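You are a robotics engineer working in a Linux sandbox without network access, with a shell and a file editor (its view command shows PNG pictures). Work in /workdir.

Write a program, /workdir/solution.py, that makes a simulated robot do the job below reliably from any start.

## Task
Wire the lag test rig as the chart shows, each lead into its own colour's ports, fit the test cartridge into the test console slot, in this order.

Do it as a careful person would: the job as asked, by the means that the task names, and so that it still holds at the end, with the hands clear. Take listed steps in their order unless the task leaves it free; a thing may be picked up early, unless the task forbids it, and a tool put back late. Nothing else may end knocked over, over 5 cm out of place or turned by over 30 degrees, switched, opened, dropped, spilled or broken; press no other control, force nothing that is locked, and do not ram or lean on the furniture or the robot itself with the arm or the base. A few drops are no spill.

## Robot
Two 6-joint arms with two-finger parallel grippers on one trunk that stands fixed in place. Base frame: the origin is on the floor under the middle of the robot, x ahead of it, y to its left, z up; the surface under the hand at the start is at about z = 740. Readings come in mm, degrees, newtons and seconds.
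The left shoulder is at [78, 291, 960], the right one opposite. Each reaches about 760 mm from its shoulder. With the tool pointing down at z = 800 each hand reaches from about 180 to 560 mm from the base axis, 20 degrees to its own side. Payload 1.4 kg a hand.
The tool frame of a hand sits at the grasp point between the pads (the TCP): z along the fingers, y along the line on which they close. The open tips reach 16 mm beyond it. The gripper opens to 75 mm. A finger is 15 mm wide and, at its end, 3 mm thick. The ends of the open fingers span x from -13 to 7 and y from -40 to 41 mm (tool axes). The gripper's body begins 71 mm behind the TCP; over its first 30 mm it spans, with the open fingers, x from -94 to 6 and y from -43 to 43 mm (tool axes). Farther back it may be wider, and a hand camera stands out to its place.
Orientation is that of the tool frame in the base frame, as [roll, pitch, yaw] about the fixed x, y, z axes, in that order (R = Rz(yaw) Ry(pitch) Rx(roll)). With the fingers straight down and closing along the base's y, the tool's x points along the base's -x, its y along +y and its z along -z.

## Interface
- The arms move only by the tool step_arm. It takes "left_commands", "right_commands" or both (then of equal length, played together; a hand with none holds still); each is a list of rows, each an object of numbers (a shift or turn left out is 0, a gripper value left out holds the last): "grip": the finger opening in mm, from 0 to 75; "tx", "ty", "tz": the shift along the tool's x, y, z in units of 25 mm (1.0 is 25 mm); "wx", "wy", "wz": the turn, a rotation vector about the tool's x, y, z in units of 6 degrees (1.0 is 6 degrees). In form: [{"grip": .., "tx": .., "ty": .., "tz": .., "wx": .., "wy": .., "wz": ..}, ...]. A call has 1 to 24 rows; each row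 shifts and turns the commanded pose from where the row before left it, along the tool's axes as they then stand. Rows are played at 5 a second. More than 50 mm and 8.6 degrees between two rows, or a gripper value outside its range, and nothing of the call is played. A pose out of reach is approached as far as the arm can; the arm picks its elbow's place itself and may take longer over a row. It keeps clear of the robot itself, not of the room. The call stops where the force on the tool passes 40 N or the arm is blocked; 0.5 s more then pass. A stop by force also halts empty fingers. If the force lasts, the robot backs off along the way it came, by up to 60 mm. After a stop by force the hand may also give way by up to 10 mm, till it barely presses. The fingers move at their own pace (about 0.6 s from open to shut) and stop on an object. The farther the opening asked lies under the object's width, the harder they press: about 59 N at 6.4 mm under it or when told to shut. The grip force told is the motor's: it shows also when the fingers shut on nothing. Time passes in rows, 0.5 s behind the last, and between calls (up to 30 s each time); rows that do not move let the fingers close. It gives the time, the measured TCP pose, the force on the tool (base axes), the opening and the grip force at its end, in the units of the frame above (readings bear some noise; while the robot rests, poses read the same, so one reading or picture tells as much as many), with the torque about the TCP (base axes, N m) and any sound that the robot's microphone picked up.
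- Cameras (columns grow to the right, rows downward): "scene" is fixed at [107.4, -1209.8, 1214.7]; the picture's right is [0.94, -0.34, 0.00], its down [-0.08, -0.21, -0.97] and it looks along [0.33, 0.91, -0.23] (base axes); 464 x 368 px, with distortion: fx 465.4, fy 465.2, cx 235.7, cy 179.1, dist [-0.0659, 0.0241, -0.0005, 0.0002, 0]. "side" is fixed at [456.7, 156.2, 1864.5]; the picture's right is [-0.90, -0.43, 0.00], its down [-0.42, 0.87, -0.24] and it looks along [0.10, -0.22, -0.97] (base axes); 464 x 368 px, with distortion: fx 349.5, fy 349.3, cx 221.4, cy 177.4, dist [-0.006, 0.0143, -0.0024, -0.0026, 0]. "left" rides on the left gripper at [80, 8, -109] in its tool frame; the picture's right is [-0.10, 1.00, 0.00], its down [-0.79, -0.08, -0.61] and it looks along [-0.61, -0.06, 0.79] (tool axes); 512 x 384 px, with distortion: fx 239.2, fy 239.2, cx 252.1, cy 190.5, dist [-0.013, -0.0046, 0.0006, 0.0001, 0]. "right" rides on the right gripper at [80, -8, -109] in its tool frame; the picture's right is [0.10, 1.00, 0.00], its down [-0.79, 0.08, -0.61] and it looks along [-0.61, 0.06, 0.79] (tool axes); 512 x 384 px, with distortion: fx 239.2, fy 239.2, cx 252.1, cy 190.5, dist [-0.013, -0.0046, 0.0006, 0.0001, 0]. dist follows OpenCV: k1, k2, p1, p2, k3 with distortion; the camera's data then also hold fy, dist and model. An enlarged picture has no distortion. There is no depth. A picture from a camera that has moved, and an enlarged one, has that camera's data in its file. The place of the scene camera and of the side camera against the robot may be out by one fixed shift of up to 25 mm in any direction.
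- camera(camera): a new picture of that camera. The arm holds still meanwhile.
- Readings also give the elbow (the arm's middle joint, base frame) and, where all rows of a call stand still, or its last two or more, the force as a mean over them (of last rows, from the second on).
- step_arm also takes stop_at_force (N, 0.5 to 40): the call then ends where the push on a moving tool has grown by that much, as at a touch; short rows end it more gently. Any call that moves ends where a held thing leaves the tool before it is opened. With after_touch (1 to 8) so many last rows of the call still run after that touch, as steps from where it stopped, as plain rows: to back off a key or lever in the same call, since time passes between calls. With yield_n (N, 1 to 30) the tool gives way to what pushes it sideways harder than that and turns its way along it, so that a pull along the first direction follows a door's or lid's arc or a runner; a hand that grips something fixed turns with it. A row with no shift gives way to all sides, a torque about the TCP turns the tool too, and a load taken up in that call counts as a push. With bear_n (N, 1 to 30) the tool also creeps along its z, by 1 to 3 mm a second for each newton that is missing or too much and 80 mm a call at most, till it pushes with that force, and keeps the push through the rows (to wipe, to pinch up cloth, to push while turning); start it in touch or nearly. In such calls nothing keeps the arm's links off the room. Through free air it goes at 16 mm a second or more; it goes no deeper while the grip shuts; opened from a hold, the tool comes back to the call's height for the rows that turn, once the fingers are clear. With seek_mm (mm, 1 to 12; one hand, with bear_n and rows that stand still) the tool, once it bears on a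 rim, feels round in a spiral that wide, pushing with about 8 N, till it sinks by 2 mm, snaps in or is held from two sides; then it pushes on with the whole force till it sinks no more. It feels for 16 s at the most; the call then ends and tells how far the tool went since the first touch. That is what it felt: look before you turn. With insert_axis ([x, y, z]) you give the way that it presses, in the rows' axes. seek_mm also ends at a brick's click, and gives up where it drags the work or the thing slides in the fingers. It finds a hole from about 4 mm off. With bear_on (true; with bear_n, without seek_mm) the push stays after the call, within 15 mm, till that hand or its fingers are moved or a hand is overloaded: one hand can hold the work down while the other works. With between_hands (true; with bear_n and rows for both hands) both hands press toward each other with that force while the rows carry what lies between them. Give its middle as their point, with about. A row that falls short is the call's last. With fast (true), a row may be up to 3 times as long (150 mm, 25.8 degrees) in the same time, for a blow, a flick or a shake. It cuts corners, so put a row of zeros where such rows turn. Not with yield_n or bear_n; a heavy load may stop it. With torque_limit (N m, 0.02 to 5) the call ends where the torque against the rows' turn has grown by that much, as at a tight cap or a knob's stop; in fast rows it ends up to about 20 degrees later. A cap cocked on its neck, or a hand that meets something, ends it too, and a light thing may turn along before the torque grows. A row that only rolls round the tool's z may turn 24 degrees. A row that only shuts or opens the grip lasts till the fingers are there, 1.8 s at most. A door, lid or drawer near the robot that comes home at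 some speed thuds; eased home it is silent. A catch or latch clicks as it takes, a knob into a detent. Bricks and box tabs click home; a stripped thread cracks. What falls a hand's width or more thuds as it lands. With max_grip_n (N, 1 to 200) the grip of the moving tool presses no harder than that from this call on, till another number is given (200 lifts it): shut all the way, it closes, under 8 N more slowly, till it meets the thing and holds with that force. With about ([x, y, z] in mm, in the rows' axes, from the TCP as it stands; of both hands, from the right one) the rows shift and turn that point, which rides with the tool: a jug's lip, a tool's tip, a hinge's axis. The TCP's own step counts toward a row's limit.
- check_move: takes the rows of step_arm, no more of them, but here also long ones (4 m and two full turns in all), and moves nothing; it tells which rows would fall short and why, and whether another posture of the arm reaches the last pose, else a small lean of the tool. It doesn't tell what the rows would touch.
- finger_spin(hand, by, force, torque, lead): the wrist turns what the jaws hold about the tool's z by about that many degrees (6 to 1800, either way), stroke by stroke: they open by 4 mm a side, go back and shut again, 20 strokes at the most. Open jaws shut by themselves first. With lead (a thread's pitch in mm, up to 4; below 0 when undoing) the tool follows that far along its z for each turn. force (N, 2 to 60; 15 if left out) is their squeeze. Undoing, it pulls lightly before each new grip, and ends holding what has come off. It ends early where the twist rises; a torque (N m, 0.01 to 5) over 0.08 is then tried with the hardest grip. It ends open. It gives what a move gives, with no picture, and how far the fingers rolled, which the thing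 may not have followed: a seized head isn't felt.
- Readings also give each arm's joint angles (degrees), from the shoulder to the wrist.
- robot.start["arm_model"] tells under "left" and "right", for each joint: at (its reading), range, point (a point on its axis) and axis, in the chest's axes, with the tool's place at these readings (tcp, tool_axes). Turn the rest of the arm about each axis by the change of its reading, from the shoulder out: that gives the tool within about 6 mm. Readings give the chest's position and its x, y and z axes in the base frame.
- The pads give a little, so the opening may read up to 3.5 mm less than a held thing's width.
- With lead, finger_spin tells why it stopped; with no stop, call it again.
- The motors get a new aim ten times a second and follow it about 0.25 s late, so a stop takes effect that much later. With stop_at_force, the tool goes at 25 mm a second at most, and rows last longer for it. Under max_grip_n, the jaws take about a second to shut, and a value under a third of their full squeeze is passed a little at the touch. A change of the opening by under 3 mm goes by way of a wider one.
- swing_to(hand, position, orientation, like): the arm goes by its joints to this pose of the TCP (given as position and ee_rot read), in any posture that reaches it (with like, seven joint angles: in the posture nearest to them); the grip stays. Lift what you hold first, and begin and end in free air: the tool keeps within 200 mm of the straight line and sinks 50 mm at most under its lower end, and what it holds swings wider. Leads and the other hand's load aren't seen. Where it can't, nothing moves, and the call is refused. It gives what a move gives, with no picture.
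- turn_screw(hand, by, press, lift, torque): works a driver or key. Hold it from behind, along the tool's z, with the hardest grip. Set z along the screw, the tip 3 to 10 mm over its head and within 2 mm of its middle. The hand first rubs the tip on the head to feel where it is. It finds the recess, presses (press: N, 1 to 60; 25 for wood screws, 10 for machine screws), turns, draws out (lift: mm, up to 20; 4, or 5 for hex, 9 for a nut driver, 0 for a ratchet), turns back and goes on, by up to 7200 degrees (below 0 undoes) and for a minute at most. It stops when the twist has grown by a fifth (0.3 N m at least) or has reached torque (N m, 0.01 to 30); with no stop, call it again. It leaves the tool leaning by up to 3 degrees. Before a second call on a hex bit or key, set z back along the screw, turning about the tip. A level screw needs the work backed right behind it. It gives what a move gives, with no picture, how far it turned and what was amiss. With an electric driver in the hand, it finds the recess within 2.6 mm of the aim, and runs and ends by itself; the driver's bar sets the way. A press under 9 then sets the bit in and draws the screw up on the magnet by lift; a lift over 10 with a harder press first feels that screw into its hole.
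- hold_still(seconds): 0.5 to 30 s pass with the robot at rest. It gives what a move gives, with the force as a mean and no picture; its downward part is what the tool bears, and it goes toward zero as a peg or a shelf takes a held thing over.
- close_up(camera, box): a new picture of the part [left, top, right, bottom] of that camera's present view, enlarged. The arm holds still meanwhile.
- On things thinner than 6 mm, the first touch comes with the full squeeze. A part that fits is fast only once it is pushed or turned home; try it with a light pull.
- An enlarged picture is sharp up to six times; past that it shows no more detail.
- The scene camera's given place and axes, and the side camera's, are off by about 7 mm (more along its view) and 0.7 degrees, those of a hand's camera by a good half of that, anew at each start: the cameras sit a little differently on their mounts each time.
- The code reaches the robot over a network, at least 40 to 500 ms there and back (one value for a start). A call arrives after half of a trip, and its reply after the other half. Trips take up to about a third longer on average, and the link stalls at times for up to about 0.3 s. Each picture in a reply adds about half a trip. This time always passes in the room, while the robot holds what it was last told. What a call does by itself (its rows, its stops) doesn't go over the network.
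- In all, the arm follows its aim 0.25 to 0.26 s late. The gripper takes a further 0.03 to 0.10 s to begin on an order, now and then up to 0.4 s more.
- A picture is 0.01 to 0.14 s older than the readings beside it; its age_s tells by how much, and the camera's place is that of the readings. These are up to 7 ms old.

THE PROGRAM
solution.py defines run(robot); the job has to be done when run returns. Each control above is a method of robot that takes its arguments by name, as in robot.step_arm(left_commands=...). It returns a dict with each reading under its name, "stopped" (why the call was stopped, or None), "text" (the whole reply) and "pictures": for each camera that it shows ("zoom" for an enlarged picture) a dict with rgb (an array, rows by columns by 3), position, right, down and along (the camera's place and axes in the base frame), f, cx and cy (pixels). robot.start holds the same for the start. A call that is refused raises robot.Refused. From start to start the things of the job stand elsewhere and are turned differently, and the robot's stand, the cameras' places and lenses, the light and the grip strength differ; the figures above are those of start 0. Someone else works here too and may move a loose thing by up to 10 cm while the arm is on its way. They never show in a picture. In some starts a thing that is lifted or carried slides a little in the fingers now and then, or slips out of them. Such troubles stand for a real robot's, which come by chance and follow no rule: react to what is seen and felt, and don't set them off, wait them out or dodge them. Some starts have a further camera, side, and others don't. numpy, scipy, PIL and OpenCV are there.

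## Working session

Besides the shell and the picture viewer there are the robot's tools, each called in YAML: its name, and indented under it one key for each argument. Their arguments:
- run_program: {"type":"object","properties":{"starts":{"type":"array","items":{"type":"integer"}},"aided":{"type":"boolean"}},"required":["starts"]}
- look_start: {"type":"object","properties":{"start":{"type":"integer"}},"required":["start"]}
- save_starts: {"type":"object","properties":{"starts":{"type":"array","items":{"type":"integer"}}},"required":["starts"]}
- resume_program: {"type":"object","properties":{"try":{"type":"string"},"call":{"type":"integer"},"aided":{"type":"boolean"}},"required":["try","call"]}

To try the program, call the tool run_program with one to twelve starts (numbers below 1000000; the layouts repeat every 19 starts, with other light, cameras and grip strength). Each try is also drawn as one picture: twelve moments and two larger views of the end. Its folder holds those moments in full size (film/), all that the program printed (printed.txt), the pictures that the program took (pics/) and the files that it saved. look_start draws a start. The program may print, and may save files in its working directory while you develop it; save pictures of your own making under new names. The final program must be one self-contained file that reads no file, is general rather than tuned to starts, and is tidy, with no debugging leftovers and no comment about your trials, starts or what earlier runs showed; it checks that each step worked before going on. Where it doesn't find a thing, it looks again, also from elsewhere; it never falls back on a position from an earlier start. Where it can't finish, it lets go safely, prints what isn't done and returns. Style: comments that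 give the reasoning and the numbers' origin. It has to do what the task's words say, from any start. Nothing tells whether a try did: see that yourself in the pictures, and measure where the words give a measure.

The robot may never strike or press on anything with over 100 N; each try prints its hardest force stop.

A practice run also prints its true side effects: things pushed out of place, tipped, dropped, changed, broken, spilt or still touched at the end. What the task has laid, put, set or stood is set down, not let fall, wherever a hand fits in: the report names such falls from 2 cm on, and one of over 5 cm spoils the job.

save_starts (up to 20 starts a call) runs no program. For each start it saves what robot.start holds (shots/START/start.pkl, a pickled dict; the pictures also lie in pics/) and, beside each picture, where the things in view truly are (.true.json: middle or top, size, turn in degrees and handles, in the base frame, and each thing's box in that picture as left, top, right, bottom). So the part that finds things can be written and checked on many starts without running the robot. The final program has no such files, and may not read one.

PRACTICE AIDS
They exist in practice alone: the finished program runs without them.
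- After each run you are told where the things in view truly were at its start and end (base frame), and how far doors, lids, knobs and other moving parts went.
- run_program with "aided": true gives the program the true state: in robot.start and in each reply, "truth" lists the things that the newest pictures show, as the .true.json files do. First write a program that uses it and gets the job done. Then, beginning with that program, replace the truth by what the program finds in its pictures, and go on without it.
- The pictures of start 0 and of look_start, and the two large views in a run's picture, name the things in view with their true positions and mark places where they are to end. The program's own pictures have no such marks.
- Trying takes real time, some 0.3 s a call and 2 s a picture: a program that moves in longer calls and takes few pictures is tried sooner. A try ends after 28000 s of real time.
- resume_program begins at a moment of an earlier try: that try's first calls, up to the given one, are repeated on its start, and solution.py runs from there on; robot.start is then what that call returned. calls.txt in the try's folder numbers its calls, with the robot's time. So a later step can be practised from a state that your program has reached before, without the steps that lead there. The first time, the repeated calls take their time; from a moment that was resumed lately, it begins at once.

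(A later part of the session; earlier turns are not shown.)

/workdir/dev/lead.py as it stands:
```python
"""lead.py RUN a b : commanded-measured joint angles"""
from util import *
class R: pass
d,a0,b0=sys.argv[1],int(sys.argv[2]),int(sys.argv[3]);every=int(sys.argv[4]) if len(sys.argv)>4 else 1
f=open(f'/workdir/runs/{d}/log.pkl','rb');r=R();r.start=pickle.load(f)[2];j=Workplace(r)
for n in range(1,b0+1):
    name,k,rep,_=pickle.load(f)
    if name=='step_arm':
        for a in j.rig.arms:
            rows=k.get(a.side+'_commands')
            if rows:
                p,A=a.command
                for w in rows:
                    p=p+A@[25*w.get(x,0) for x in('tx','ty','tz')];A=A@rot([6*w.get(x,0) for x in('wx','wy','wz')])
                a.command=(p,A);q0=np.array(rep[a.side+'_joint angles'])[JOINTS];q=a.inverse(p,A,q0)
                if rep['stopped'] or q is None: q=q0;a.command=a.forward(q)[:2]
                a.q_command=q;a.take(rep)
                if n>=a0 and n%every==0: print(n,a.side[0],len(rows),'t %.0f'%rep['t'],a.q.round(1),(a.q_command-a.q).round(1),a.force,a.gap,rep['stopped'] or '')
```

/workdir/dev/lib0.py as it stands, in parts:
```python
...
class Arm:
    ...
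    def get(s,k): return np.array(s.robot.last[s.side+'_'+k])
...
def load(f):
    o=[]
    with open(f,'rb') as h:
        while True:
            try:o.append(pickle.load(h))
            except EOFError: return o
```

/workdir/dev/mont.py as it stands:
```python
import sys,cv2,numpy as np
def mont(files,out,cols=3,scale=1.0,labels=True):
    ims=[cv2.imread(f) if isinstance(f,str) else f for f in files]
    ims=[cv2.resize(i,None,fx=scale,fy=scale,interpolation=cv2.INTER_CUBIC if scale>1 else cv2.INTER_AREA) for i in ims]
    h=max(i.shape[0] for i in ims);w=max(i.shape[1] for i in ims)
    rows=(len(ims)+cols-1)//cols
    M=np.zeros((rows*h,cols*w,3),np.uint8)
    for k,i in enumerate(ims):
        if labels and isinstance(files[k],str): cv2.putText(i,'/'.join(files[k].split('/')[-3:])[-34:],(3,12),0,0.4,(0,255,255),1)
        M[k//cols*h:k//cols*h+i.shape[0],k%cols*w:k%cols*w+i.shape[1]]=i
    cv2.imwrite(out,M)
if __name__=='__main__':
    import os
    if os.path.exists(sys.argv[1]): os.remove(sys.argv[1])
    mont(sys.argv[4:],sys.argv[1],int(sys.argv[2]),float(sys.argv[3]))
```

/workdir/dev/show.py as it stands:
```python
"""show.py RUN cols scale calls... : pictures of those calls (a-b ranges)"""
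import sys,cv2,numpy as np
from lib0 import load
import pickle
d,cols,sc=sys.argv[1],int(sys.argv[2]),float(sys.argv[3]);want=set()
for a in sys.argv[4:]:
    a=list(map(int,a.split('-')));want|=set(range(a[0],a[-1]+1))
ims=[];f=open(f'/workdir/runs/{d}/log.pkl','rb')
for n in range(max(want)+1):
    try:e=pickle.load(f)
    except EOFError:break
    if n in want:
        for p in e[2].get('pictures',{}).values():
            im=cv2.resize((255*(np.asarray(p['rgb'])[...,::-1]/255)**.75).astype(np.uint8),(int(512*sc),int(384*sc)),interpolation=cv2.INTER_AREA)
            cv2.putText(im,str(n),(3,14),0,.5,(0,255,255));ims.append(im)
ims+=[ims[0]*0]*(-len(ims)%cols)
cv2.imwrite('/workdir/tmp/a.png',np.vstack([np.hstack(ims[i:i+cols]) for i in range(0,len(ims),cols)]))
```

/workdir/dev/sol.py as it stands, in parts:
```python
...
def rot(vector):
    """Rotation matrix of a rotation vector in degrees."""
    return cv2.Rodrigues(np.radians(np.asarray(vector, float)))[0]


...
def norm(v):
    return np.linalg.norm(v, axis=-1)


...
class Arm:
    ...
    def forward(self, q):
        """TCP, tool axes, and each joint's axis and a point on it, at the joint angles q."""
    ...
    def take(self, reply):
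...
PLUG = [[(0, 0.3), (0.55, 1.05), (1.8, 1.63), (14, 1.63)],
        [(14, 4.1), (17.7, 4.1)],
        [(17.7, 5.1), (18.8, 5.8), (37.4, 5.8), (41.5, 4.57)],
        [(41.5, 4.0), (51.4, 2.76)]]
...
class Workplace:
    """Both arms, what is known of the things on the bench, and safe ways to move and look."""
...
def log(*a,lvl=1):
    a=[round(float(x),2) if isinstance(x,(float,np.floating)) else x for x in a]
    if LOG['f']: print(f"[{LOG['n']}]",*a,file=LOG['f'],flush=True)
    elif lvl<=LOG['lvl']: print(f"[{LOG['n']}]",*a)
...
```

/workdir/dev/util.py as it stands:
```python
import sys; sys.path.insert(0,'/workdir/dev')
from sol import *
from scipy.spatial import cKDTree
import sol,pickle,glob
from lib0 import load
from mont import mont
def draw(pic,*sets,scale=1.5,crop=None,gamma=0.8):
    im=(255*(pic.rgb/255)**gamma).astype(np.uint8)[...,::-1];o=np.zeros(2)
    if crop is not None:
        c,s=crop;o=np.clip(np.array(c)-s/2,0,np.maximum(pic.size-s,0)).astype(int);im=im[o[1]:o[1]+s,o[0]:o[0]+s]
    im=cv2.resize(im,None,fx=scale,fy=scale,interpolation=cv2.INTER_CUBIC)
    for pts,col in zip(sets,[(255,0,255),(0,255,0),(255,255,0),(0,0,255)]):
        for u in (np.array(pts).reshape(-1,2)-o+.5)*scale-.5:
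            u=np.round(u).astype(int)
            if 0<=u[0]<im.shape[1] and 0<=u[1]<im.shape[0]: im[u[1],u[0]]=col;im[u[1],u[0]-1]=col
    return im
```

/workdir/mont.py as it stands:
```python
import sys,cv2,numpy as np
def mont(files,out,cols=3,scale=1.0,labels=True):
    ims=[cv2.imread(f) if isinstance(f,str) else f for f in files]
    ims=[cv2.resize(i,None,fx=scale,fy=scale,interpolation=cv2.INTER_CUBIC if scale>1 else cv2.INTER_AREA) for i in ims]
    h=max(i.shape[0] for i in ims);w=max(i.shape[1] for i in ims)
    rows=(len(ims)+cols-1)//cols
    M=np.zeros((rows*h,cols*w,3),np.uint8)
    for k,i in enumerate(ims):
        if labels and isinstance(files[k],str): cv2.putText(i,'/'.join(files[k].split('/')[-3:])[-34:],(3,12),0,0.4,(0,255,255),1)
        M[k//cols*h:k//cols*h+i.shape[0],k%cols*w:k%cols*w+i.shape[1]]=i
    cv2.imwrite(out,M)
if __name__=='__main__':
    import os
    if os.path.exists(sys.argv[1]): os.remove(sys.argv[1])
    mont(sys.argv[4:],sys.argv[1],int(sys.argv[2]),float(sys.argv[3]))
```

```bash
cd /workdir && grep -E "ORDER|PLUG|MISS|lay anew|FAILED|STOP|resync|cartridge|END" runs/014_start3/log.txt | cut -c1-130 | head -70
```

```text
[44] cartridge [-152.02   48.81    0.08] -22.59 0.85 0.99
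[44] ORDER ('yellow', 'green', 'blue', 'red', 'black', 'purple', 'white') {'yellow': 2, 'white': 2, 'green': 2, 'blue': 2, 'red': 
[46] PLUG yellow 0 left [-146.82 -131.82    6.06] 21.95 cost 0.0 True 20 [ 0.    0.   -0.26]
[70] PLUG yellow 2 left [-115.88 -176.32    6.35] -53.87 cost 0.05 True 20 [ 0.    0.   -0.55]
[92] PLUG green 4 left [-102.11 -323.96    5.68] 1.68 cost 0.0 True 20 [0.   0.   0.12]
[115] PLUG green 7 left [-110.71 -370.59    5.6 ] -19.12 cost 0.03 True 20 [0.  0.  0.2]
[139] PLUG blue 8 right [ -31.02 -284.12    5.79] 11.9 cost 0.01 True 20 [0.   0.   0.01]
[165] PLUG blue 5 left [ -32.31 -234.11    5.82] 14.04 cost 1.17 False 20 [-27.    -0.    -0.02]
[171] lay anew [ -72.44 -275.98    5.8 ] 0.0 0.46
[176] PLUG blue 5 left [ -43.03 -249.29    5.57] 10.49 cost 0.0 True 20 [0.   0.   0.23]
[198] PLUG red 6 left [ -62.57 -401.37    5.51] 0.54 cost 0.0 True 20 [0.   0.   0.29]
[207] FAILED red the fingers shut beside the red plug
[213] PLUG red 6 left [ -62.47 -401.83    5.35] -0.8 cost 0.0 True 20 [0.   0.   0.45]
[232] MISS [ 1.16 -8.44 -0.11] [-0.   -8.34  0.24]
[245] MISS [ 1.84 -0.6  -0.98] [ 0.   -0.52 -0.29]
[250] MISS [ 2.82  0.56 -1.96] [-0.    0.69 -0.83]
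[255] MISS [ 2.71 -3.3  -2.54] [-0.  -3.1 -1.4]
[260] MISS [ 2.8  -3.88 -3.08] [ 0.   -3.67 -1.85]
[275] MISS [2.85 0.17 0.72] [-0.    0.4   1.87]
[280] MISS [ 2.76 -3.92 -2.7 ] [ 0.   -3.63 -1.55]
[285] MISS [ 2.8  -3.95 -3.17] [ 0.   -3.66 -1.96]
[290] MISS [ 1.5  -6.87 -3.15] [-0.   -6.69 -2.48]
[292] FAILED red the pin does not find its hole
[299] PLUG red 9 right [ -62.85 -441.78    5.32] -32.79 cost 0.0 True 20 [0.   0.   0.48]
[322] PLUG red 6 left [ -73.91 -282.8     5.38] 24.48 cost 0.97 True 28 [-3.    0.    0.42]
[348] PLUG black 10 right [ -68.6  -606.65    5.39] -0.27 cost 0.0 True 20 [0.   0.   0.41]
[363] MISS [-0.1  -0.19 -0.9 ] [-0.   -0.17 -1.01]
[367] MISS [ 1.87 -0.04  0.25] [-0.   -0.13  0.9 ]
[376] MISS [ 9.01 -0.1   0.01] [-0.   -0.55  3.43]
[376] FAILED black the plug is in its port but does not snap
[381] PLUG black 12 right [ -64.13 -647.05    5.52] -37.32 cost 0.0 True 20 [0.   0.   0.28]
[413] PLUG black 10 right [-102.08 -867.21    5.7 ] -89.94 cost 0.9 True 20 [0.  2.  0.1]
[415] FAILED black the black plug no longer shows where it lay
[420] PLUG black 10 right [-107.8  -849.33    5.77] 88.42 cost 3.2 False 26 [ 0.   -5.    0.03]
[422] FAILED black the black plug no longer shows where it lay
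[427] PLUG black 10 right [-107.21 -869.12    5.92] -91.39 cost 1.7 True 20 [-0.    2.   -0.12]
[429] FAILED black the black plug no longer shows where it lay
[434] PLUG black 10 right [  -32.7  -1000.12     5.64] 1.39 cost 1.17 False 20 [-27.    -0.     0.16]
[438] FAILED black the fingers shut beside the black plug
[443] FAILED black neither hand gets at the black plug
[458] FAILED black no loose black plug is to be seen
[461] PLUG purple 13 right [ -76.74 -534.32    5.58] 2.35 cost 0.0 True 20 [0.   0.   0.22]
[477] MISS [ 0.27 -0.31 -0.1 ] [-0.   -0.32 -0.07]
[486] MISS [ 6.95 -0.25  0.92] [ 0.   -0.68  3.5 ]
[486] FAILED purple the plug is in its port but does not snap
[491] PLUG purple 11 right [ -62.49 -481.66    5.68] 22.15 cost 0.4 True 20 [ 0.   -2.    0.12]
[514] FAILED purple the plug does not show between the fingers
[519] PLUG purple 13 right [ -11.81 -642.24    5.92] -0.56 cost 1.12 False 20 [-15.    -0.    -0.12]
[521] FAILED purple the purple plug no longer shows where it lay
[526] PLUG purple 11 right [  -8.56 -517.59    5.71] -2.27 cost 1.17 False 20 [-7.    0.    0.09]
[528] FAILED purple the purple plug no longer shows where it lay
[533] PLUG purple 11 right [  -8.93 -518.32    5.73] -1.72 cost 1.17 False 20 [-7.   -0.    0.07]
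[535] FAILED purple the purple plug no longer shows where it lay
[540] PLUG purple 11 right [  -8.82 -524.29    5.74] -2.13 cost 1.17 False 20 [-7.    0.    0.06]
[542] FAILED purple the purple plug no longer shows where it lay
[547] PLUG purple 11 right [  -8.62 -517.7     5.66] -0.82 cost 1.17 False 20 [-7.   -0.    0.14]
[549] FAILED purple the purple plug no longer shows where it lay
[554] PLUG purple 13 right [ -10.6  -641.45    5.94] -0.33 cost 1.13 False 20 [-3.   -0.   -0.14]
[556] FAILED purple the purple plug no longer shows where it lay
[562] PLUG white 3 left [-135.43  -56.66    6.21] -33.91 cost 0.05 True 20 [ 0.    0.   -0.41]
[595] PLUG white 1 left [-71.52  -8.04   5.55] 29.65 cost 1.06 True 17 [ 2.   -0.    0.25]
[613] MISS [-9.86 15.64 -3.63] [-0.   14.9  -7.88]
[626] MISS [-0.33  7.94  0.48] [0.   7.9  0.31]
[639] MISS [-0.37  5.15 -0.22] [-0.    5.11 -0.41]
[643] MISS [-0.14  3.17  0.03] [-0.    3.15 -0.07]
[647] MISS [-0.06  3.04  0.05] [-0.    3.03 -0.02]
[651] MISS [-0.2   3.34 -0.02] [-0.    3.32 -0.15]
[654] FAILED white the pin does not find its hole
[660] PLUG white 1 left [-64.9  -21.51   5.97] 17.38 cost 0.0 True 20 [ 0.    0.   -0.17]
[694] END real 1780.72 cpu 40.28
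```

```bash
cd /workdir && cat > seg.sh <<'E'
#!/bin/bash
# seg.sh RUN a b [pattern]
awk -F'[][]' -v a=$2 -v b=$3 '$2>=a && $2<=b' /workdir/runs/$1/log.txt | grep -E "${4:-.}" | grep -v "ring ok" | cut -c1-${W:-130}
E
chmod +x seg.sh; ./seg.sh 014_start3 199 208 'hover|down|closed|settle'; ./seg.sh 014_start3 214 260 'hover|down|closed|hold|feel|push|MISS|ring '; cd dev; python3 show.py 014_start3 4 0.6 198 200 213 215-260
```

```text
[201] hover [0.64 0.39 0.14] -1.12 0.92
[201]   settle [-1.31  0.79 -0.15] [ 0.56  0.55 -0.18]
[202]   settle [-1.23  1.2  -0.21] [ 0.58  0.55 -0.2 ]
[203]   settle [-1.04  1.78 -0.25] [ 0.6   0.58 -0.1 ]
[204]   settle [-1.04  1.86 -0.24] [ 0.59  0.57 -0.09]
[205]   settle [-0.89  1.31 -0.21] [ 0.48  0.46 -0.11]
[206] down [ 5.06 -2.47  8.85]
[207] closed 0.0
[216] hover [0.94 1.37 0.  ] -0.17 0.94
[217] down [ 0.56 -3.79  4.67]
[218] closed 9.8
[220] hold [ 0.04 -0.1  -4.46 -1.87 -1.19] 0.86 0.7
[223] hold [ 0.44 -0.12 -4.65 -1.73 -1.37] 0.68 0.43
[223]   ring 6 [-3.52 -0.42] 0.62
[230] feel [ 0.7  -9.49  0.01]
[232] hold [ 1.14 -0.12 -5.24 -1.23 -0.24] 0.73 0.36
[232]   ring 6 [2.64 1.04] 0.4
[232] MISS [ 1.16 -8.44 -0.11] [-0.   -8.34  0.24]
[236] hold [-0.59  0.03 -4.2  -1.59 -2.32] 0.74 0.41
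[236]   ring 6 [1.43 0.67] 0.65
[243] feel [ 0.73 -2.09 -0.51]
[245] hold [ 0.77 -0.05 -5.09 -0.53 -1.06] 0.76 0.33
[245]   ring 6 [1.91 1.27] 0.68
[245] MISS [ 1.84 -0.6  -0.98] [ 0.   -0.52 -0.29]
[247] feel [ 1.69 -1.58 -1.35]
[248] push 8 [ 1.94 -1.52 -1.96] 
[250] hold [ 0.77 -0.03 -5.12  0.05 -0.75] 0.78 0.46
[250]   ring 6 [3.78 1.39] 0.69
[250] MISS [ 2.82  0.56 -1.96] [-0.    0.69 -0.83]
[252] feel [ 1.47 -6.37 -1.98]
[253] push 8 [ 1.78 -5.85 -2.56] 
[255] hold [ 0.61 -0.   -5.04  0.19 -0.52] 0.75 0.25
[255]   ring 6 [-1.89  3.98] 0.51
[255] MISS [ 2.71 -3.3  -2.54] [-0.  -3.1 -1.4]
[257] feel [ 1.42 -6.29 -2.76]
[258] push 8 [ 1.81 -6.16 -2.88] 
[260] hold [ 0.54 -0.   -5.02  0.16 -0.48] 0.74 0.25
[260]   ring 6 [-1.99  3.63] 0.51
[260] MISS [ 2.8  -3.88 -3.08] [ 0.   -3.67 -1.85]
```

View /workdir/tmp/a.png

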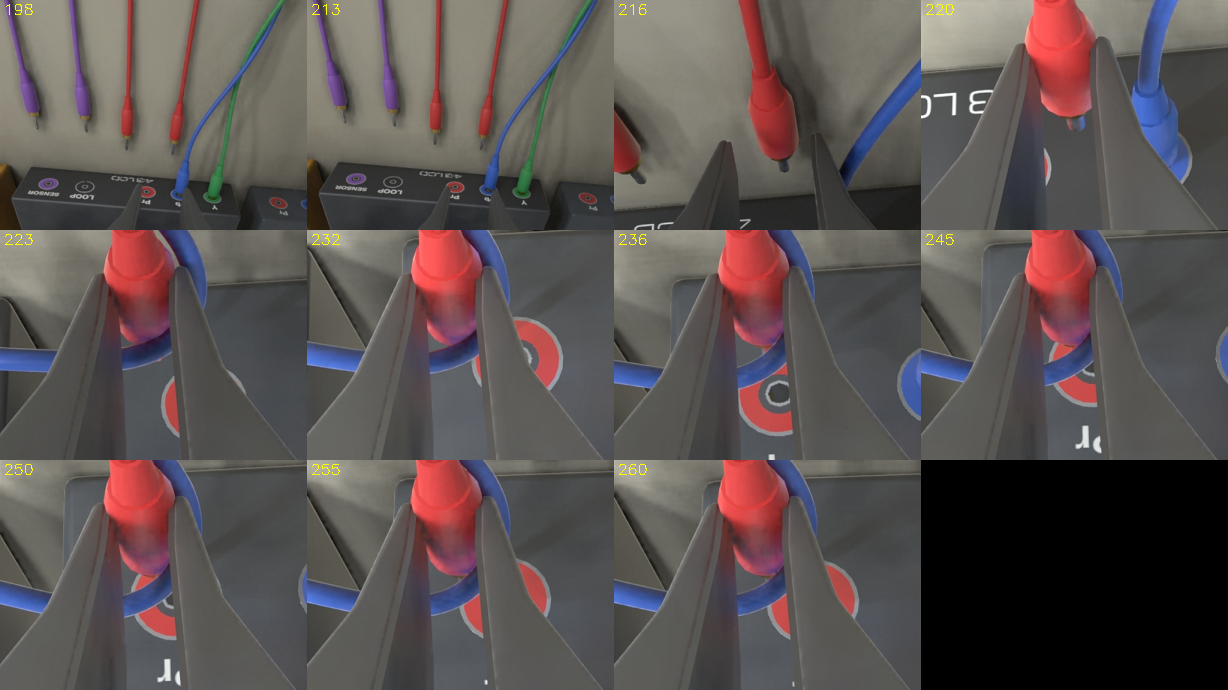

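```bash
cd /workdir && ./seg.sh 014_start3 349 376 'hover|down|closed|hold|feel|push|MISS|ring '; ./seg.sh 014_start3 477 514 'hover|down|closed|hold|feel|push|MISS|ring '; ./seg.sh 014_start3 614 645 'nudge|feel|MISS'; cd dev; python3 show.py 014_start3 4 0.6 363 376 486 491 500-514 595 597-603 613 626 651 660
```

```text
[350] hover [ 0.83  0.97 -0.18] 1.15 0.76
[352] down [ 0.43 -3.12 -0.02]
[353] closed 9.8
[355] hold [-1.12  0.02 -0.35  0.3  -1.1 ] 0.83 0.64
[358] hold [-0.96 -0.02 -0.45  0.08 -1.05] 0.77 0.57
[358]   ring 10 [-0.02 -0.38] 0.31
[361] feel [-0.11 -0.51 -0.9 ]
[363] hold [-0.78  0.   -0.6   0.09 -0.77] 0.85 0.74
[363]   ring 10 [-1.26  0.95] 0.29
[363] MISS [-0.1  -0.19 -0.9 ] [-0.   -0.17 -1.01]
[365] feel [ 0.64 -0.49 -0.47]
[367] hold [-1.61 -0.07 -0.11  0.13 -1.02] 0.77 0.65
[367]   ring 10 [-0.15  0.48] 0.2
[367] MISS [ 1.87 -0.04  0.25] [-0.   -0.13  0.9 ]
[369] feel [ 3.15 -0.48  0.07]
[370] push 8 [ 6.17 -0.99 -0.18] 
[371] push 11 [ 7.54 -1.22 -0.09] 
[372] push 13 [ 8.   -1.51 -0.01] 
[373] push 15 [ 8.97 -1.69  0.22] 
[374] push 17 [ 9.51 -1.74  0.03] 
[376] hold [-0.6   0.06 -0.81  0.25 -0.15] 0.69 0.22
[376]   ring 10 [-0.16  0.83] 0.17
[376] MISS [ 9.01 -0.1   0.01] [-0.   -0.55  3.43]
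[477] hold [ 3.68  0.01 -0.39  0.1  -0.35] 0.75 0.91
[477]   ring 13 [0.2  0.12] 0.24
[477] MISS [ 0.27 -0.31 -0.1 ] [-0.   -0.32 -0.07]
[479] feel [ 2.16 -0.35  0.15]
[480] push 8 [6.39 0.03 0.03] 
[481] push 11 [ 7.54  0.26 -0.29] 
[482] push 13 [ 8.27  0.33 -0.06] 
[483] push 15 [ 8.88  0.23 -0.02] 
[484] push 17 [9.56 0.14 0.13] 
[486] hold [ 1.33 -0.2   0.9   0.18 -1.43] 0.72 0.29
[486]   ring 13 [-0.01  0.44] 0.27
[486] MISS [ 6.95 -0.25  0.92] [ 0.   -0.68  3.5 ]
[493] hover [-0.08  1.25  0.52] 0.77 0.59
[495] down [-0.36 -2.47 -0.35]
[496] closed 10.1
[498] hold [ 1.48  0.09 -1.02 -0.38  0.27] 0.56 0.74
[501] hold [ 0.71 -0.01 -0.55 -0.21 -0.45] 0.61 0.87
[501]   ring 11 [-0.2  -0.42] 0.15
[507] feel [ 2.28 -0.08  0.68]
[508] push 8 [ 7.91 -0.79  0.08] 
[509] push 11 [ 9.43 -1.15 -0.24] 
[510] push 13 [10.25 -1.52 -0.3 ] 
[511] push 15 [10.99 -1.81 -0.16] 
[512] push 17 [13.   -1.82  0.21] 
[514] hold [  3.17   0.4    2.42  -1.02 -11.09] 0.49 1.0
[619]    nudge [ 0.    0.    0.   -1.16 -1.46  0.  ] [-0.15 -0.03  0.01 -0.08 -0.42 -0.09]
[620]    nudge [ 0.    0.    0.   -1.04 -0.68  0.22] [-0.02 -0.    0.01 -0.09  0.01 -0.  ]
[621]    nudge [ 0.    0.    0.   -0.96 -0.69  0.21] [-0.11 -0.   -0.01 -0.31 -0.19 -0.  ]
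[622]    nudge [ 0.    0.   -0.   -0.61 -0.57  0.2 ] [-0.    0.01  0.01  0.    0.    0.  ]
[624] feel [0.04 7.52 0.39]
[626] MISS [-0.33  7.94  0.48] [0.   7.9  0.31]
[631]    nudge [ 0.    0.    0.   -0.64 -0.68  0.  ] [-0.08 -0.02 -0.11  0.14 -0.31  0.03]
[632]    nudge [ 0.    0.    0.41 -1.23 -0.36  0.  ] [-0.1  -0.01  0.97 -1.12 -0.   -0.1 ]
[633]    nudge [ 0.    0.   -0.43 -0.22  0.    0.  ] [ 0.02  0.02 -0.61  0.01  0.39  0.  ]
[634]    nudge [ 0.    0.    0.    0.   -0.37  0.  ] [-0.01 -0.04  0.02  0.4  -0.1   0.1 ]
[635]    nudge [ 0.    0.    0.   -0.45 -0.29  0.  ] [-0.06 -0.01 -0.   -0.1  -0.01 -0.1 ]
[637] feel [-0.14  5.51 -0.2 ]
[639] MISS [-0.37  5.15 -0.22] [-0.    5.11 -0.41]
[641] feel [0.04 2.85 0.02]
[643] MISS [-0.14  3.17  0.03] [-0.    3.15 -0.07]
[645] feel [0.19 3.05 0.03]
```

View /workdir/tmp/a.png

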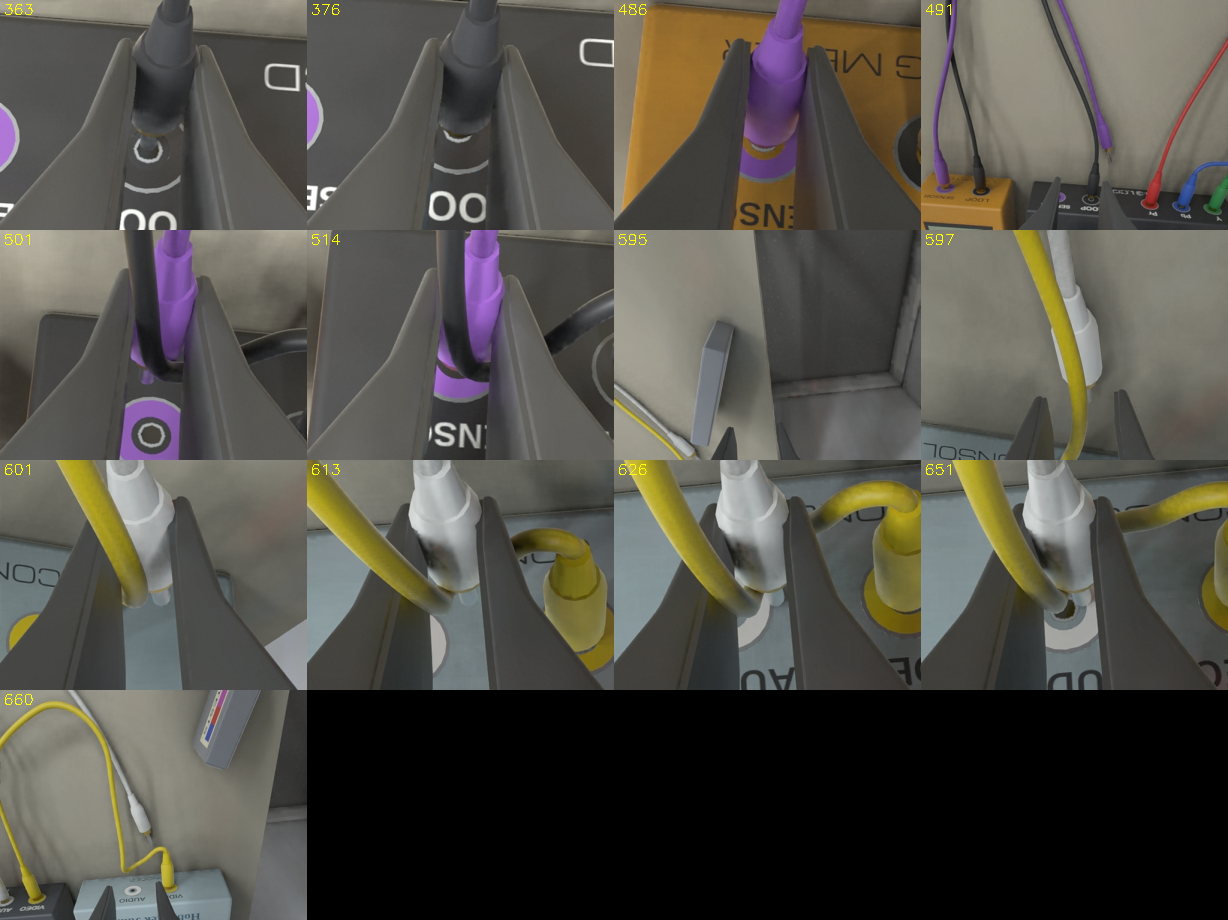

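```bash
cd /workdir && cat > pushes.py <<'E'
import sys,re
for d in sys.argv[1:]:
    print(d);cur=None;s=''
    for l in open(f'/workdir/runs/{d}/log.txt'):
        if ' PLUG ' in l:
            if s: print('  ',cur,s)
            cur=' '.join(l.split()[0:1]+l.split()[2:5]);s=''
        m=re.search(r'push (\S+) \[ *(\S+)',l)
        if m: s+=' %s:%.1f'%(m.group(1),float(m.group(2)))+('*' if 'snap' in l else '')
    print('  ',cur,s)
E
python3 pushes.py 014_start0 014_start3 014_start9 014_start15 | cut -c1-100; cd dev;python3 lead.py 014_start3 369 375
```

```text
014_start0
   [46] yellow 0 left  8:10.8 11:12.4 13:16.3*
   [72] yellow 2 left  8:9.2 11:10.6 13:11.7 15:15.7*
   [96] white 3 left  8:7.5 11:9.6 13:9.8 15:13.8*
   [119] white 1 left  8:9.2 11:13.1*
   [142] green 4 left  8:7.9 11:9.6 13:11.2 15:14.9*
   [168] green 7 right  8:8.1 11:9.5 13:10.5 15:14.0*
   [193] black 10 right  8:8.9 11:10.3 13:13.9*
   [214] black 12 right  8:8.6 11:10.0 13:10.3 15:11.5
   [294] blue 8 right  8:9.1 11:10.5 13:13.7*
   [670] red 6 right  8:7.9 11:9.4 13:9.9 15:12.2 17:14.2*
   [704] red 9 right  8:8.2 11:9.7 13:13.8*
   [729] purple 13 right  8:8.5 11:11.8 13:14.3*
   [792] purple 11 right  8:6.3 11:8.1 13:8.6 15:8.8 17:13.0*
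014_start3
   [46] yellow 0 left  8:7.3 11:8.7 13:9.5 15:10.4 17:13.6*
   [70] yellow 2 left  8:8.7 11:10.2 13:14.5*
   [92] green 4 left  8:8.3 11:9.7 13:10.7 15:11.3 17:14.6*
   [115] green 7 left  8:8.8 11:9.9 13:10.7 15:14.9*
   [139] blue 8 right  8:6.5 11:8.1 13:8.9 15:9.4 17:12.3*
   [176] blue 5 left  8:8.9 11:10.6 13:14.5*
   [213] red 6 left  8:1.9 8:1.8 8:1.8 8:2.1 8:1.8 8:1.8 8:1.9
   [299] red 9 right  8:7.8 11:9.3 13:10.0 15:10.9 17:14.6*
   [322] red 6 left  8:8.2 11:9.9 13:10.8 15:14.7*
   [348] black 10 right  8:6.2 11:7.5 13:8.0 15:9.0 17:9.5
   [381] black 12 right  8:7.2 11:8.3 13:9.3 15:12.7*
   [461] purple 13 right  8:6.4 11:7.5 13:8.3 15:8.9 17:9.6
   [491] purple 11 right  8:7.9 11:9.4 13:10.2 15:11.0 17:13.0
   [562] white 3 left  8:7.0 11:8.5 13:9.4 15:13.0*
   [660] white 1 left  8:8.2 11:9.9 13:10.6 15:14.3*
014_start9
   [47] red 6 left  8:8.4 11:9.8 13:12.2 15:15.1*
   [73] red 9 right  8:7.8 11:9.4 13:10.0 15:13.2*
   [100] purple 13 right  8:7.4 11:8.7 13:9.4 15:13.4*
   [120] purple 11 right  8:7.8 11:9.8 13:13.9*
   [195] black 12 right  8:7.7 11:9.3 13:10.2 15:13.6*
   [219] black 10 right  8:7.7 11:8.4 13:9.5 15:12.2 17:13.9*
   [245] blue 5 left  8:8.7 11:10.4 13:14.5*
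   [348] blue 8 right  8:7.3 11:8.6 13:9.8 15:13.3*
   [376] yellow 0 left  8:6.8 11:8.5 13:9.7 15:13.5*
   [406] yellow 2 left  8:7.3 11:9.1 13:13.3*
   [434] white 1 left  8:6.7 11:8.1 13:12.1*
   [483] white 3 left  8:6.0 11:7.3 13:8.1 15:12.0*
   [513] green 7 left  8:10.2 11:11.9 13:16.4*
   [651] green 4 left 
014_start15
   [46] yellow 0 left  8:7.8 11:9.3 13:10.0 15:13.9*
   [70] yellow 2 left  8:7.8 11:9.2 13:10.8 15:13.8*
   [94] purple 13 right  8:7.8 11:9.3 13:12.6*
   [115] purple 11 right  8:7.3 11:8.6 13:9.4 15:12.1 17:13.8*
   [147] black 10 right  8:7.5 11:8.9 13:9.4 15:12.2 17:14.1*
   [173] black 12 right  8:7.6 11:9.3 13:9.9 15:13.8*
   [197] blue 8 left  8:8.5 11:10.2 13:12.7 15:14.6*
   [220] blue 5 left  8:8.4 11:9.7 13:10.2 15:13.8*
   [262] red 6 left  8:8.8 11:10.1 13:14.1*
   [306] red 9 right  8:7.4 11:8.3 13:9.2 15:9.6 17:10.3
   [388] white 3 left  8:8.1 11:10.0 13:14.2*
   [411] white 1 left  8:9.6 11:11.1 13:14.8*
   [432] green 7 left  8:7.6 11:8.8 13:9.9 15:10.8 17:14.5*
   [459] green 4 left  8:7.7 11:9.0 13:9.9 15:12.3 17:14.1*
369 r 8 t 569 [ 20.8  41.7  99.3   6.1 103.1  19.1] [-0.5  0.5 -2.1 -5.3  1.3  0. ] [-9.4 -1.6  0.6] 9.8 
370 r 6 t 570 [ 20.6  42.1  98.6   6.  103.2  19.1] [-1.1  0.7 -3.7 -9.4  2.  -0.1] [-17.8  -3.7   2.2] 9.8 
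371 r 6 t 572 [ 20.5  42.5  97.7   6.7 103.2  19.1] [ -1.5   0.4  -4.3 -13.8   2.8  -0.1] [-19.2  -1.9   2.7] 9.8 
372 r 5 t 574 [ 20.5  42.5  97.4   6.8 103.3  19.1] [ -1.8   0.4  -5.4 -15.8   3.2  -0. ] [-23.7  -3.1   2.5] 9.8 
373 r 5 t 575 [ 20.4  42.7  97.1   7.  103.3  19.1] [ -2.    0.2  -5.8 -18.3   3.9  -0. ] [-24.   -2.8   3.3] 9.8 
374 r 5 t 577 [ 20.4  42.9  96.6   7.4 103.4  19.1] [ -2.3  -0.2  -6.2 -20.9   4.2  -0. ] [-25.9  -2.9   3.9] 9.8 
375 r 9 t 579 [ 20.6  42.8  96.7   8.1 102.9  19.1] [-0.2  0.1 -0.1 -2.9  0.5 -0. ] [-0.8  0.5  2.5] 9.8 
```

```bash
cd /workdir && for s in 9 15; do grep -E "PLUG|lay anew|FAILED|resync" runs/014_start$s/log.txt | cut -c1-90; done
```

```text
[47] PLUG red 6 left [ -61.57 -395.74    5.4 ] -5.4 cost 0.0 True 20 [0.  0.  0.4]
[73] PLUG red 9 right [ -62.37 -440.26    5.48] -37.15 cost 0.0 True 20 [0.   0.   0.32]
[100] PLUG purple 13 right [ -84.22 -541.43    5.65] -9.94 cost 0.0 True 20 [0.   0.   0.1
[120] PLUG purple 11 right [ -71.49 -497.24    5.64] 33.09 cost 0.0 True 20 [0.   0.   0.1
[141] PLUG black 10 right [-160.44 -614.03    5.63] 16.21 cost 0.4 True 20 [2.   2.   0.17
[189] FAILED black the pin does not find its hole
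[195] PLUG black 12 right [-135.6  -661.17    5.71] -50.1 cost 0.0 True 20 [0.   0.   0.09
[219] PLUG black 10 right [ -67.85 -520.83    5.54] 10.09 cost 0.82 True 20 [2.   2.   0.2
[245] PLUG blue 5 left [ -54.02 -201.79    5.73] -11.69 cost 0.0 True 20 [0.   0.   0.07]
[273] PLUG blue 8 right [ -42.52 -255.29    5.69] 20.88 cost 0.28 True 28 [0.   0.   0.11]
[282] lay anew [ -74.16 -327.45    5.8 ] 0.0 0.6
[292] PLUG blue 8 right [ -41.17 -285.95    5.64] 14.57 cost 0.94 True 28 [0.   0.   0.16]
[341] FAILED blue the pin does not find its hole
[348] PLUG blue 8 right [ -62.71 -362.26    5.48] -12.19 cost 0.44 True 20 [-3.   -0.    0
[376] PLUG yellow 0 left [-108.42 -131.04    6.  ] -30.54 cost 0.0 True 20 [ 0.   0.  -0.2
[406] PLUG yellow 2 left [-130.44 -164.86    6.21] -53.99 cost 0.09 True 20 [ 0.    0.   -
[434] PLUG white 1 left [-29.36 -45.75   5.69] -24.62 cost 0.59 True 20 [-3.   -2.    0.11
[459] PLUG white 3 left [-22.36 -96.65   5.9 ] -0.55 cost 0.74 True 20 [-3.  -0.  -0.1]
[460] FAILED white left arm: stopped in row 11 (left hand): the force on the tool passed i
[465] resync [ 0.03  0.21  0.14 -0.68 -0.02 -0.2 ]
[467] PLUG white 3 left [-14.62 -97.34   6.12] -0.62 cost 1.05 False 20 [-15.    -0.    -0
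[469] FAILED white the white plug no longer shows where it lay
[476] PLUG white 3 left [-61.16 -92.07   5.92] 1.29 cost 0.0 True 20 [ 0.    0.   -0.12]
[478] FAILED white the white plug no longer shows where it lay
[483] PLUG white 3 left [-26.37 -96.44   5.68] -0.66 cost 0.03 True 20 [-3.    0.    0.12]
[513] PLUG green 7 left [-129.71 -312.16    5.95] 0.78 cost 1.07 True 20 [-0.    2.   -0.1
[537] PLUG green 4 left [ -45.67 -356.31    5.6 ] 24.19 cost 0.8 True 26 [-3.  -5.   0.2]
[586] FAILED green the pin does not find its hole
[596] PLUG green 4 left [ -30.73 -285.72    5.55] 18.3 cost 1.62 False 20 [-37.    -0.    
[604] FAILED green the fingers shut beside the green plug
[611] PLUG green 4 left [ -25.52 -286.91    5.86] 16.38 cost 2.27 False 28 [-37.     0.   
[616] lay anew [ -73.81 -227.15    5.8 ] 0.0 0.51
[623] PLUG green 4 left [ -30.98 -274.09    6.02] 27.82 cost 2.37 False 20 [-37.     2.   
[628] lay anew [ -71.22 -226.28    5.8 ] 0.0 0.46
[635] PLUG green 4 left [ -28.63 -268.21    5.72] 29.81 cost 2.55 False 20 [-37.     2.   
[637] FAILED green the green plug no longer shows where it lay
[642] PLUG green 4 left [ -27.7  -267.29    5.69] 30.81 cost 1.56 False 20 [-37.     2.   
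[644] FAILED green the green plug no longer shows where it lay
[651] PLUG green 4 left [ -29.16 -267.15    5.92] 30.07 cost 2.55 False 20 [-37.     2.   
[660] lay anew [ -77.36 -225.39    5.8 ] 0.0 0.48
[46] PLUG yellow 0 left [ -93.15 -138.43    5.96] 7.03 cost 0.0 True 20 [ 0.    0.   -0.16
[70] PLUG yellow 2 left [ -79.95 -180.8     6.14] -46.25 cost 0.21 True 20 [ 0.    0.   -0
[94] PLUG purple 13 right [-115.62 -547.34    5.72] -0.7 cost 0.0 True 20 [0.   0.   0.08]
[115] PLUG purple 11 right [-106.91 -499.73    5.68] 46.58 cost 0.0 True 20 [0.   0.   0.1
[147] PLUG black 10 right [-214.64 -625.92    5.78] 24.77 cost 0.89 True 20 [-0.    2.    
[173] PLUG black 12 right [-169.16 -651.37    5.91] -62.16 cost 0.04 True 20 [ 0.    0.   
[197] PLUG blue 8 left [ -80.08 -260.93    5.62] 2.12 cost 0.06 True 20 [0.   0.   0.18]
[220] PLUG blue 5 left [ -77.02 -220.11    5.6 ] 40.21 cost 0.02 True 20 [0.  0.  0.2]
[242] PLUG red 6 left [ -31.83 -314.44    5.77] -12.79 cost 0.0 True 20 [0.   0.   0.03]
[244] FAILED red the red plug no longer shows where it lay
[249] PLUG red 6 left [ -48.14 -309.66    5.54] -13.43 cost 0.0 True 20 [0.   0.   0.26]
[257] lay anew [ -72.05 -291.53    5.8 ] 0.0 0.4
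[262] PLUG red 6 left [ -71.34 -287.51    5.57] -9.35 cost 0.0 True 20 [0.   0.   0.23]
[306] PLUG red 9 right [ -58.   -352.76    5.53] -4.32 cost 0.04 True 20 [0.   0.   0.27]
[331] FAILED red the plug is in its port but does not snap
[352] FAILED red no loose red plug is to be seen
[356] PLUG red 9 right [ -13.54 -431.44    6.04] 167.24 cost 6.52 False 20 [ 6.    2.   -0
[359] FAILED red the red plug no longer shows where it lay
[367] PLUG red 9 right [  -8.14 -432.54    5.91] 170.33 cost 7.09 False 20 [ 2.   -0.   -0
[370] FAILED red the red plug no longer shows where it lay
[378] PLUG red 9 right [  -8.69 -431.62    5.8 ] 169.0 cost 6.83 False 20 [6. 2. 0.]
[380] FAILED red right arm: stopped in row 16 (right hand): the force on the tool passed i
[385] resync [ 0.05  0.43 -0.48  0.55  0.18  0.28]
[388] PLUG white 3 left [-71.13 -78.3    6.05] -3.81 cost 0.02 True 20 [ 0.    0.   -0.25]
[411] PLUG white 1 left [-39.76 -25.36   6.22] 13.86 cost 0.09 True 20 [-3.   -0.   -0.42]
[432] PLUG green 7 left [-132.44 -359.91    5.81] 2.87 cost 0.41 True 20 [ 2.    2.   -0.0
[459] PLUG green 4 left [ -98.2  -302.96    5.72] -1.53 cost 1.08 True 20 [-0.   -2.    0.
```

```bash
cd /workdir/dev; python3 show.py 014_start9 4 0.6 141 150-152 163 273 292 303-305 459 467 469 476 478 483 537 546-550 596 611 623 651; cp ../tmp/a.png ../tmp/b.png; python3 show.py 014_start15 4 0.6 242 244 249 251-257 262 411 459
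```

```text
(no output)
```

View /workdir/tmp/b.png

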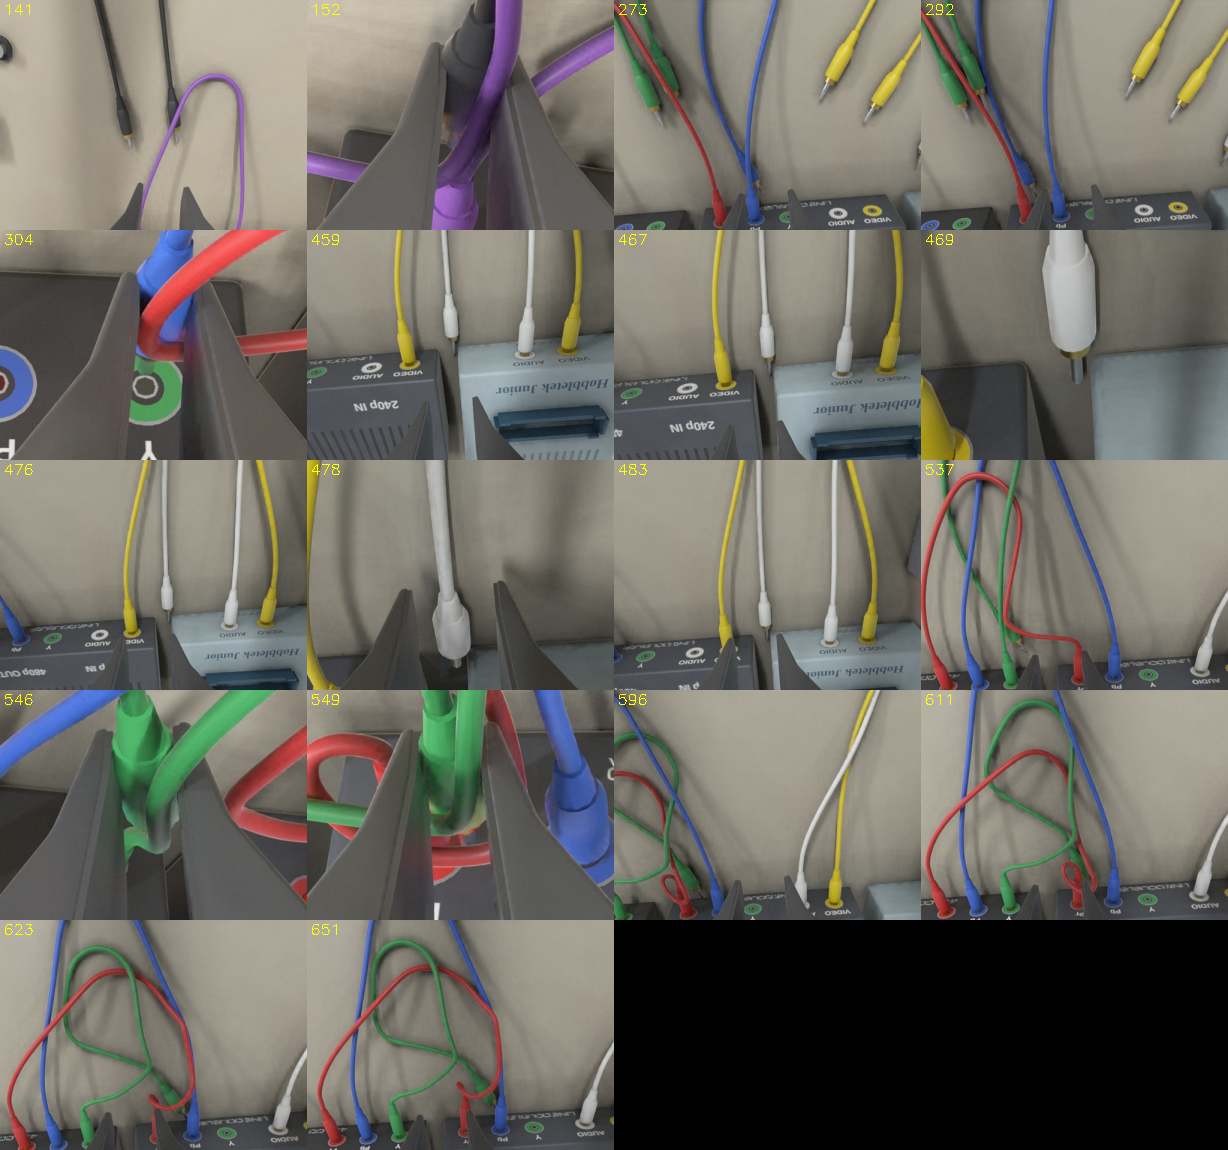

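View /workdir/tmp/a.png

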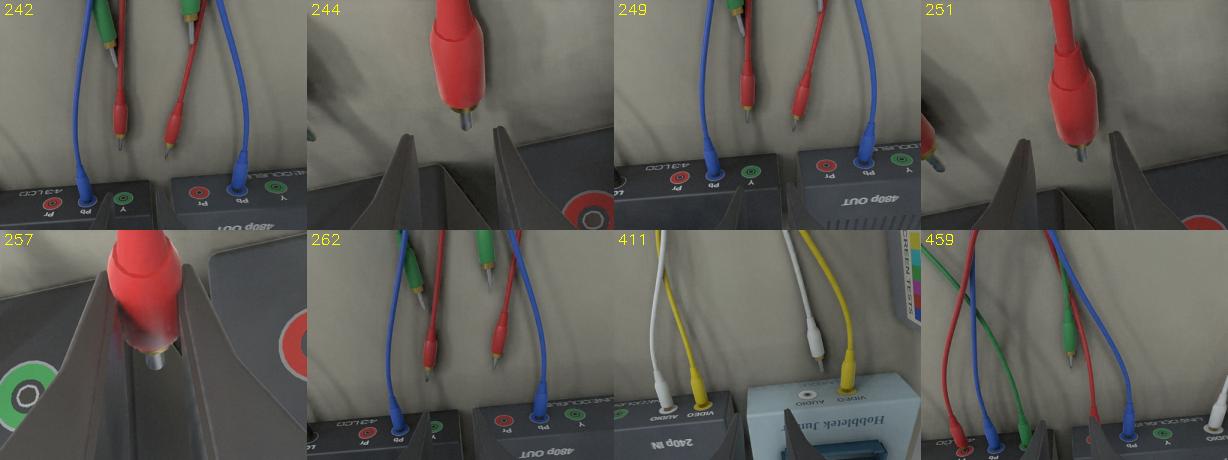

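```bash
cd /workdir/dev; cat > blk.py <<'E'
from util import *
class R: pass
for d in sys.argv[1:]:
    f=open(f'{d}/log.pkl','rb');r=R();r.start=pickle.load(f)[2];j=Workplace(r);n=0;mx=[]
    while 1:
        try:name,k,rep,_=pickle.load(f)
        except EOFError:break
        n+=1
        if name=='step_arm':
            for a in j.rig.arms:
                rows=k.get(a.side+'_commands')
                if rows:
                    p,A=a.command;m0=np.array(a.reply[a.side+'_position']);L=[norm(p-m0)]
                    for w in rows:
                        p=p+A@[25*w.get(x,0) for x in('tx','ty','tz')];A=A@rot([6*w.get(x,0) for x in('wx','wy','wz')]);L.append(norm(p-m0))
                    a.command=(p,A);a.take(rep);mv=norm(np.array(rep[a.side+'_position'])-m0)
                    if rep['stopped']:
                        a.command=a.forward(a.q)[:2]
                        if 'blocked' in rep['stopped']: print(d[-11:],n,rep['stopped'][:18],np.round(L),'moved',round(mv,1),[x for x in k if 'commands' not in x])
                    elif mv<8 and max(L)>40: mx.append((round(max(L)),round(max(L)-L[0]),len(rows)))
    print(d[-11:],sorted(mx)[-4:],sorted(mx,key=lambda v:v[1])[-3:])
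E
python3 blk.py ../runs/01[0-4]_*
```

```text
/010_start0 [] []
/010_start3 [] []
/011_start0 [(93, 0, 5), (94, 25, 3), (107, 0, 5), (108, 28, 3)] [(54, 28, 3), (108, 28, 3), (81, 29, 3)]
/011_start3 [(96, 0, 5), (97, 25, 3), (108, 0, 5), (109, 28, 3)] [(82, 28, 3), (109, 28, 3), (41, 33, 2)]Traceback (most recent call last):
  File "/workdir/dev/blk.py", line 4, in <module>
    f=open(f'{d}/log.pkl','rb');r=R();r.start=pickle.load(f)[2];j=Workplace(r);n=0;mx=[]
                                                                  ~~~~~~~~~^^^
  File "/workdir/dev/sol.py", line 947, in __init__
    self.left, self.right = Arm(robot, "left"), Arm(robot, "right")
                            ~~~^^^^^^^^^^^^^^^
  File "/workdir/dev/sol.py", line 155, in __init__
    first = robot.start["pictures"][side]
            ~~~~~~~~~~~~~~~~~~~~~~~^^^^^^
KeyError: 'left'
```

```bash
cd /workdir/dev; python3 blk.py ../runs/01[34]_*; ls ../runs | tr '\n' ' '; grep -A3 -m2 "blocked" ../runs/012_*/calls.txt | cut -c1-300; python3 - <<'E'
import pickle
f=open('/workdir/runs/014_start0/log.pkl','rb')
for n in range(234):
    e=pickle.load(f)
    if n>=232: print([{k:round(v,2) for k,v in r.items()} for r in list(e[1].values())[0]]); print(e[2]['t'],e[2]['right_position'],e[2]['right_joint angles'],e[2]['right_wrist_force'])
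E
```

```text
/013_start0 [] []
/013_start3 [] []
/013_start9 [] []
/014_start0 233 stopped in row 6 ( [137. 146. 156. 150. 162. 156. 156.] moved 1.4 []
/014_start0 [(141, 25, 5), (145, 26, 6), (148, 0, 10), (158, 25, 6)] [(82, 44, 7), (78, 44, 7), (77, 44, 7)]
014_start15 [(143, 0, 10), (145, 25, 5), (150, 26, 5), (152, 26, 5)] [(76, 42, 7), (80, 43, 6), (81, 43, 6)]
/014_start3 [(151, 24, 5), (155, 25, 6), (158, 25, 5), (161, 26, 5)] [(79, 43, 7), (82, 44, 7), (79, 45, 7)]
/014_start9 [(144, 26, 5), (144, 26, 5), (146, 0, 10), (154, 26, 5)] [(82, 43, 6), (82, 43, 6), (80, 43, 6)]
002_start0 003_start0 004_start0 004_start11 004_start8 005_start0 006_start0 007_start0 007_start11 007_start16 007_start8 008_start1 008_start12 008_start15 008_start18 008_start2 008_start7 009_start0 009_start3 010_start0 010_start3 011_start0 011_start3 012_start0 013_start0 013_start3 013_start9 014_start0 014_start15 014_start3 014_start9 [{'tx': -0.38, 'ty': 0.0, 'tz': 0.03, 'wx': -0.0, 'wy': -0.3, 'wz': -0.02}, {'tx': -0.38, 'ty': 0.0, 'tz': 0.03, 'wx': -0.0, 'wy': -0.3, 'wz': -0.02}, {'tx': 0.3, 'ty': -0.0, 'tz': 0.12, 'wx': -0.0, 'wy': 0.13, 'wz': 0.01}, {'tx': -0.57, 'ty': 0.0, 'tz': -0.1, 'wx': 0.0, 'wy': -0.27, 'wz': -0.02}, {'tx': 0.27, 'ty': 0.0, 'tz': -0.03, 'wx': -0.0, 'wy': 0.13, 'wz': 0.01}, {'tx': 0.0}]
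407.7 [538.6, -311.3, 779.6] [-2.4, 39.9, 0.0, 102.3, 5.3, 86.8, -0.5] [-22.3, 1.0, 2.1]
[{'tx': -0.39, 'ty': 0.0, 'tz': 0.04, 'wx': -0.0, 'wy': -0.31, 'wz': -0.02}, {'tx': -0.39, 'ty': 0.0, 'tz': 0.04, 'wx': -0.0, 'wy': -0.31, 'wz': -0.02}, {'tx': 0.3, 'ty': -0.0, 'tz': 0.11, 'wx': -0.0, 'wy': 0.13, 'wz': 0.01}, {'tx': -0.58, 'ty': 0.0, 'tz': -0.09, 'wx': 0.0, 'wy': -0.27, 'wz': -0.02}, {'tx': 0.27, 'ty': 0.0, 'tz': -0.03, 'wx': -0.0, 'wy': 0.13, 'wz': 0.01}, {'tx': 0.0}]
410.1 [538.4, -312.0, 778.4] [-2.4, 40.1, 0.0, 102.1, 5.5, 87.0, -0.6] [0.0, -0.6, 0.3]
```

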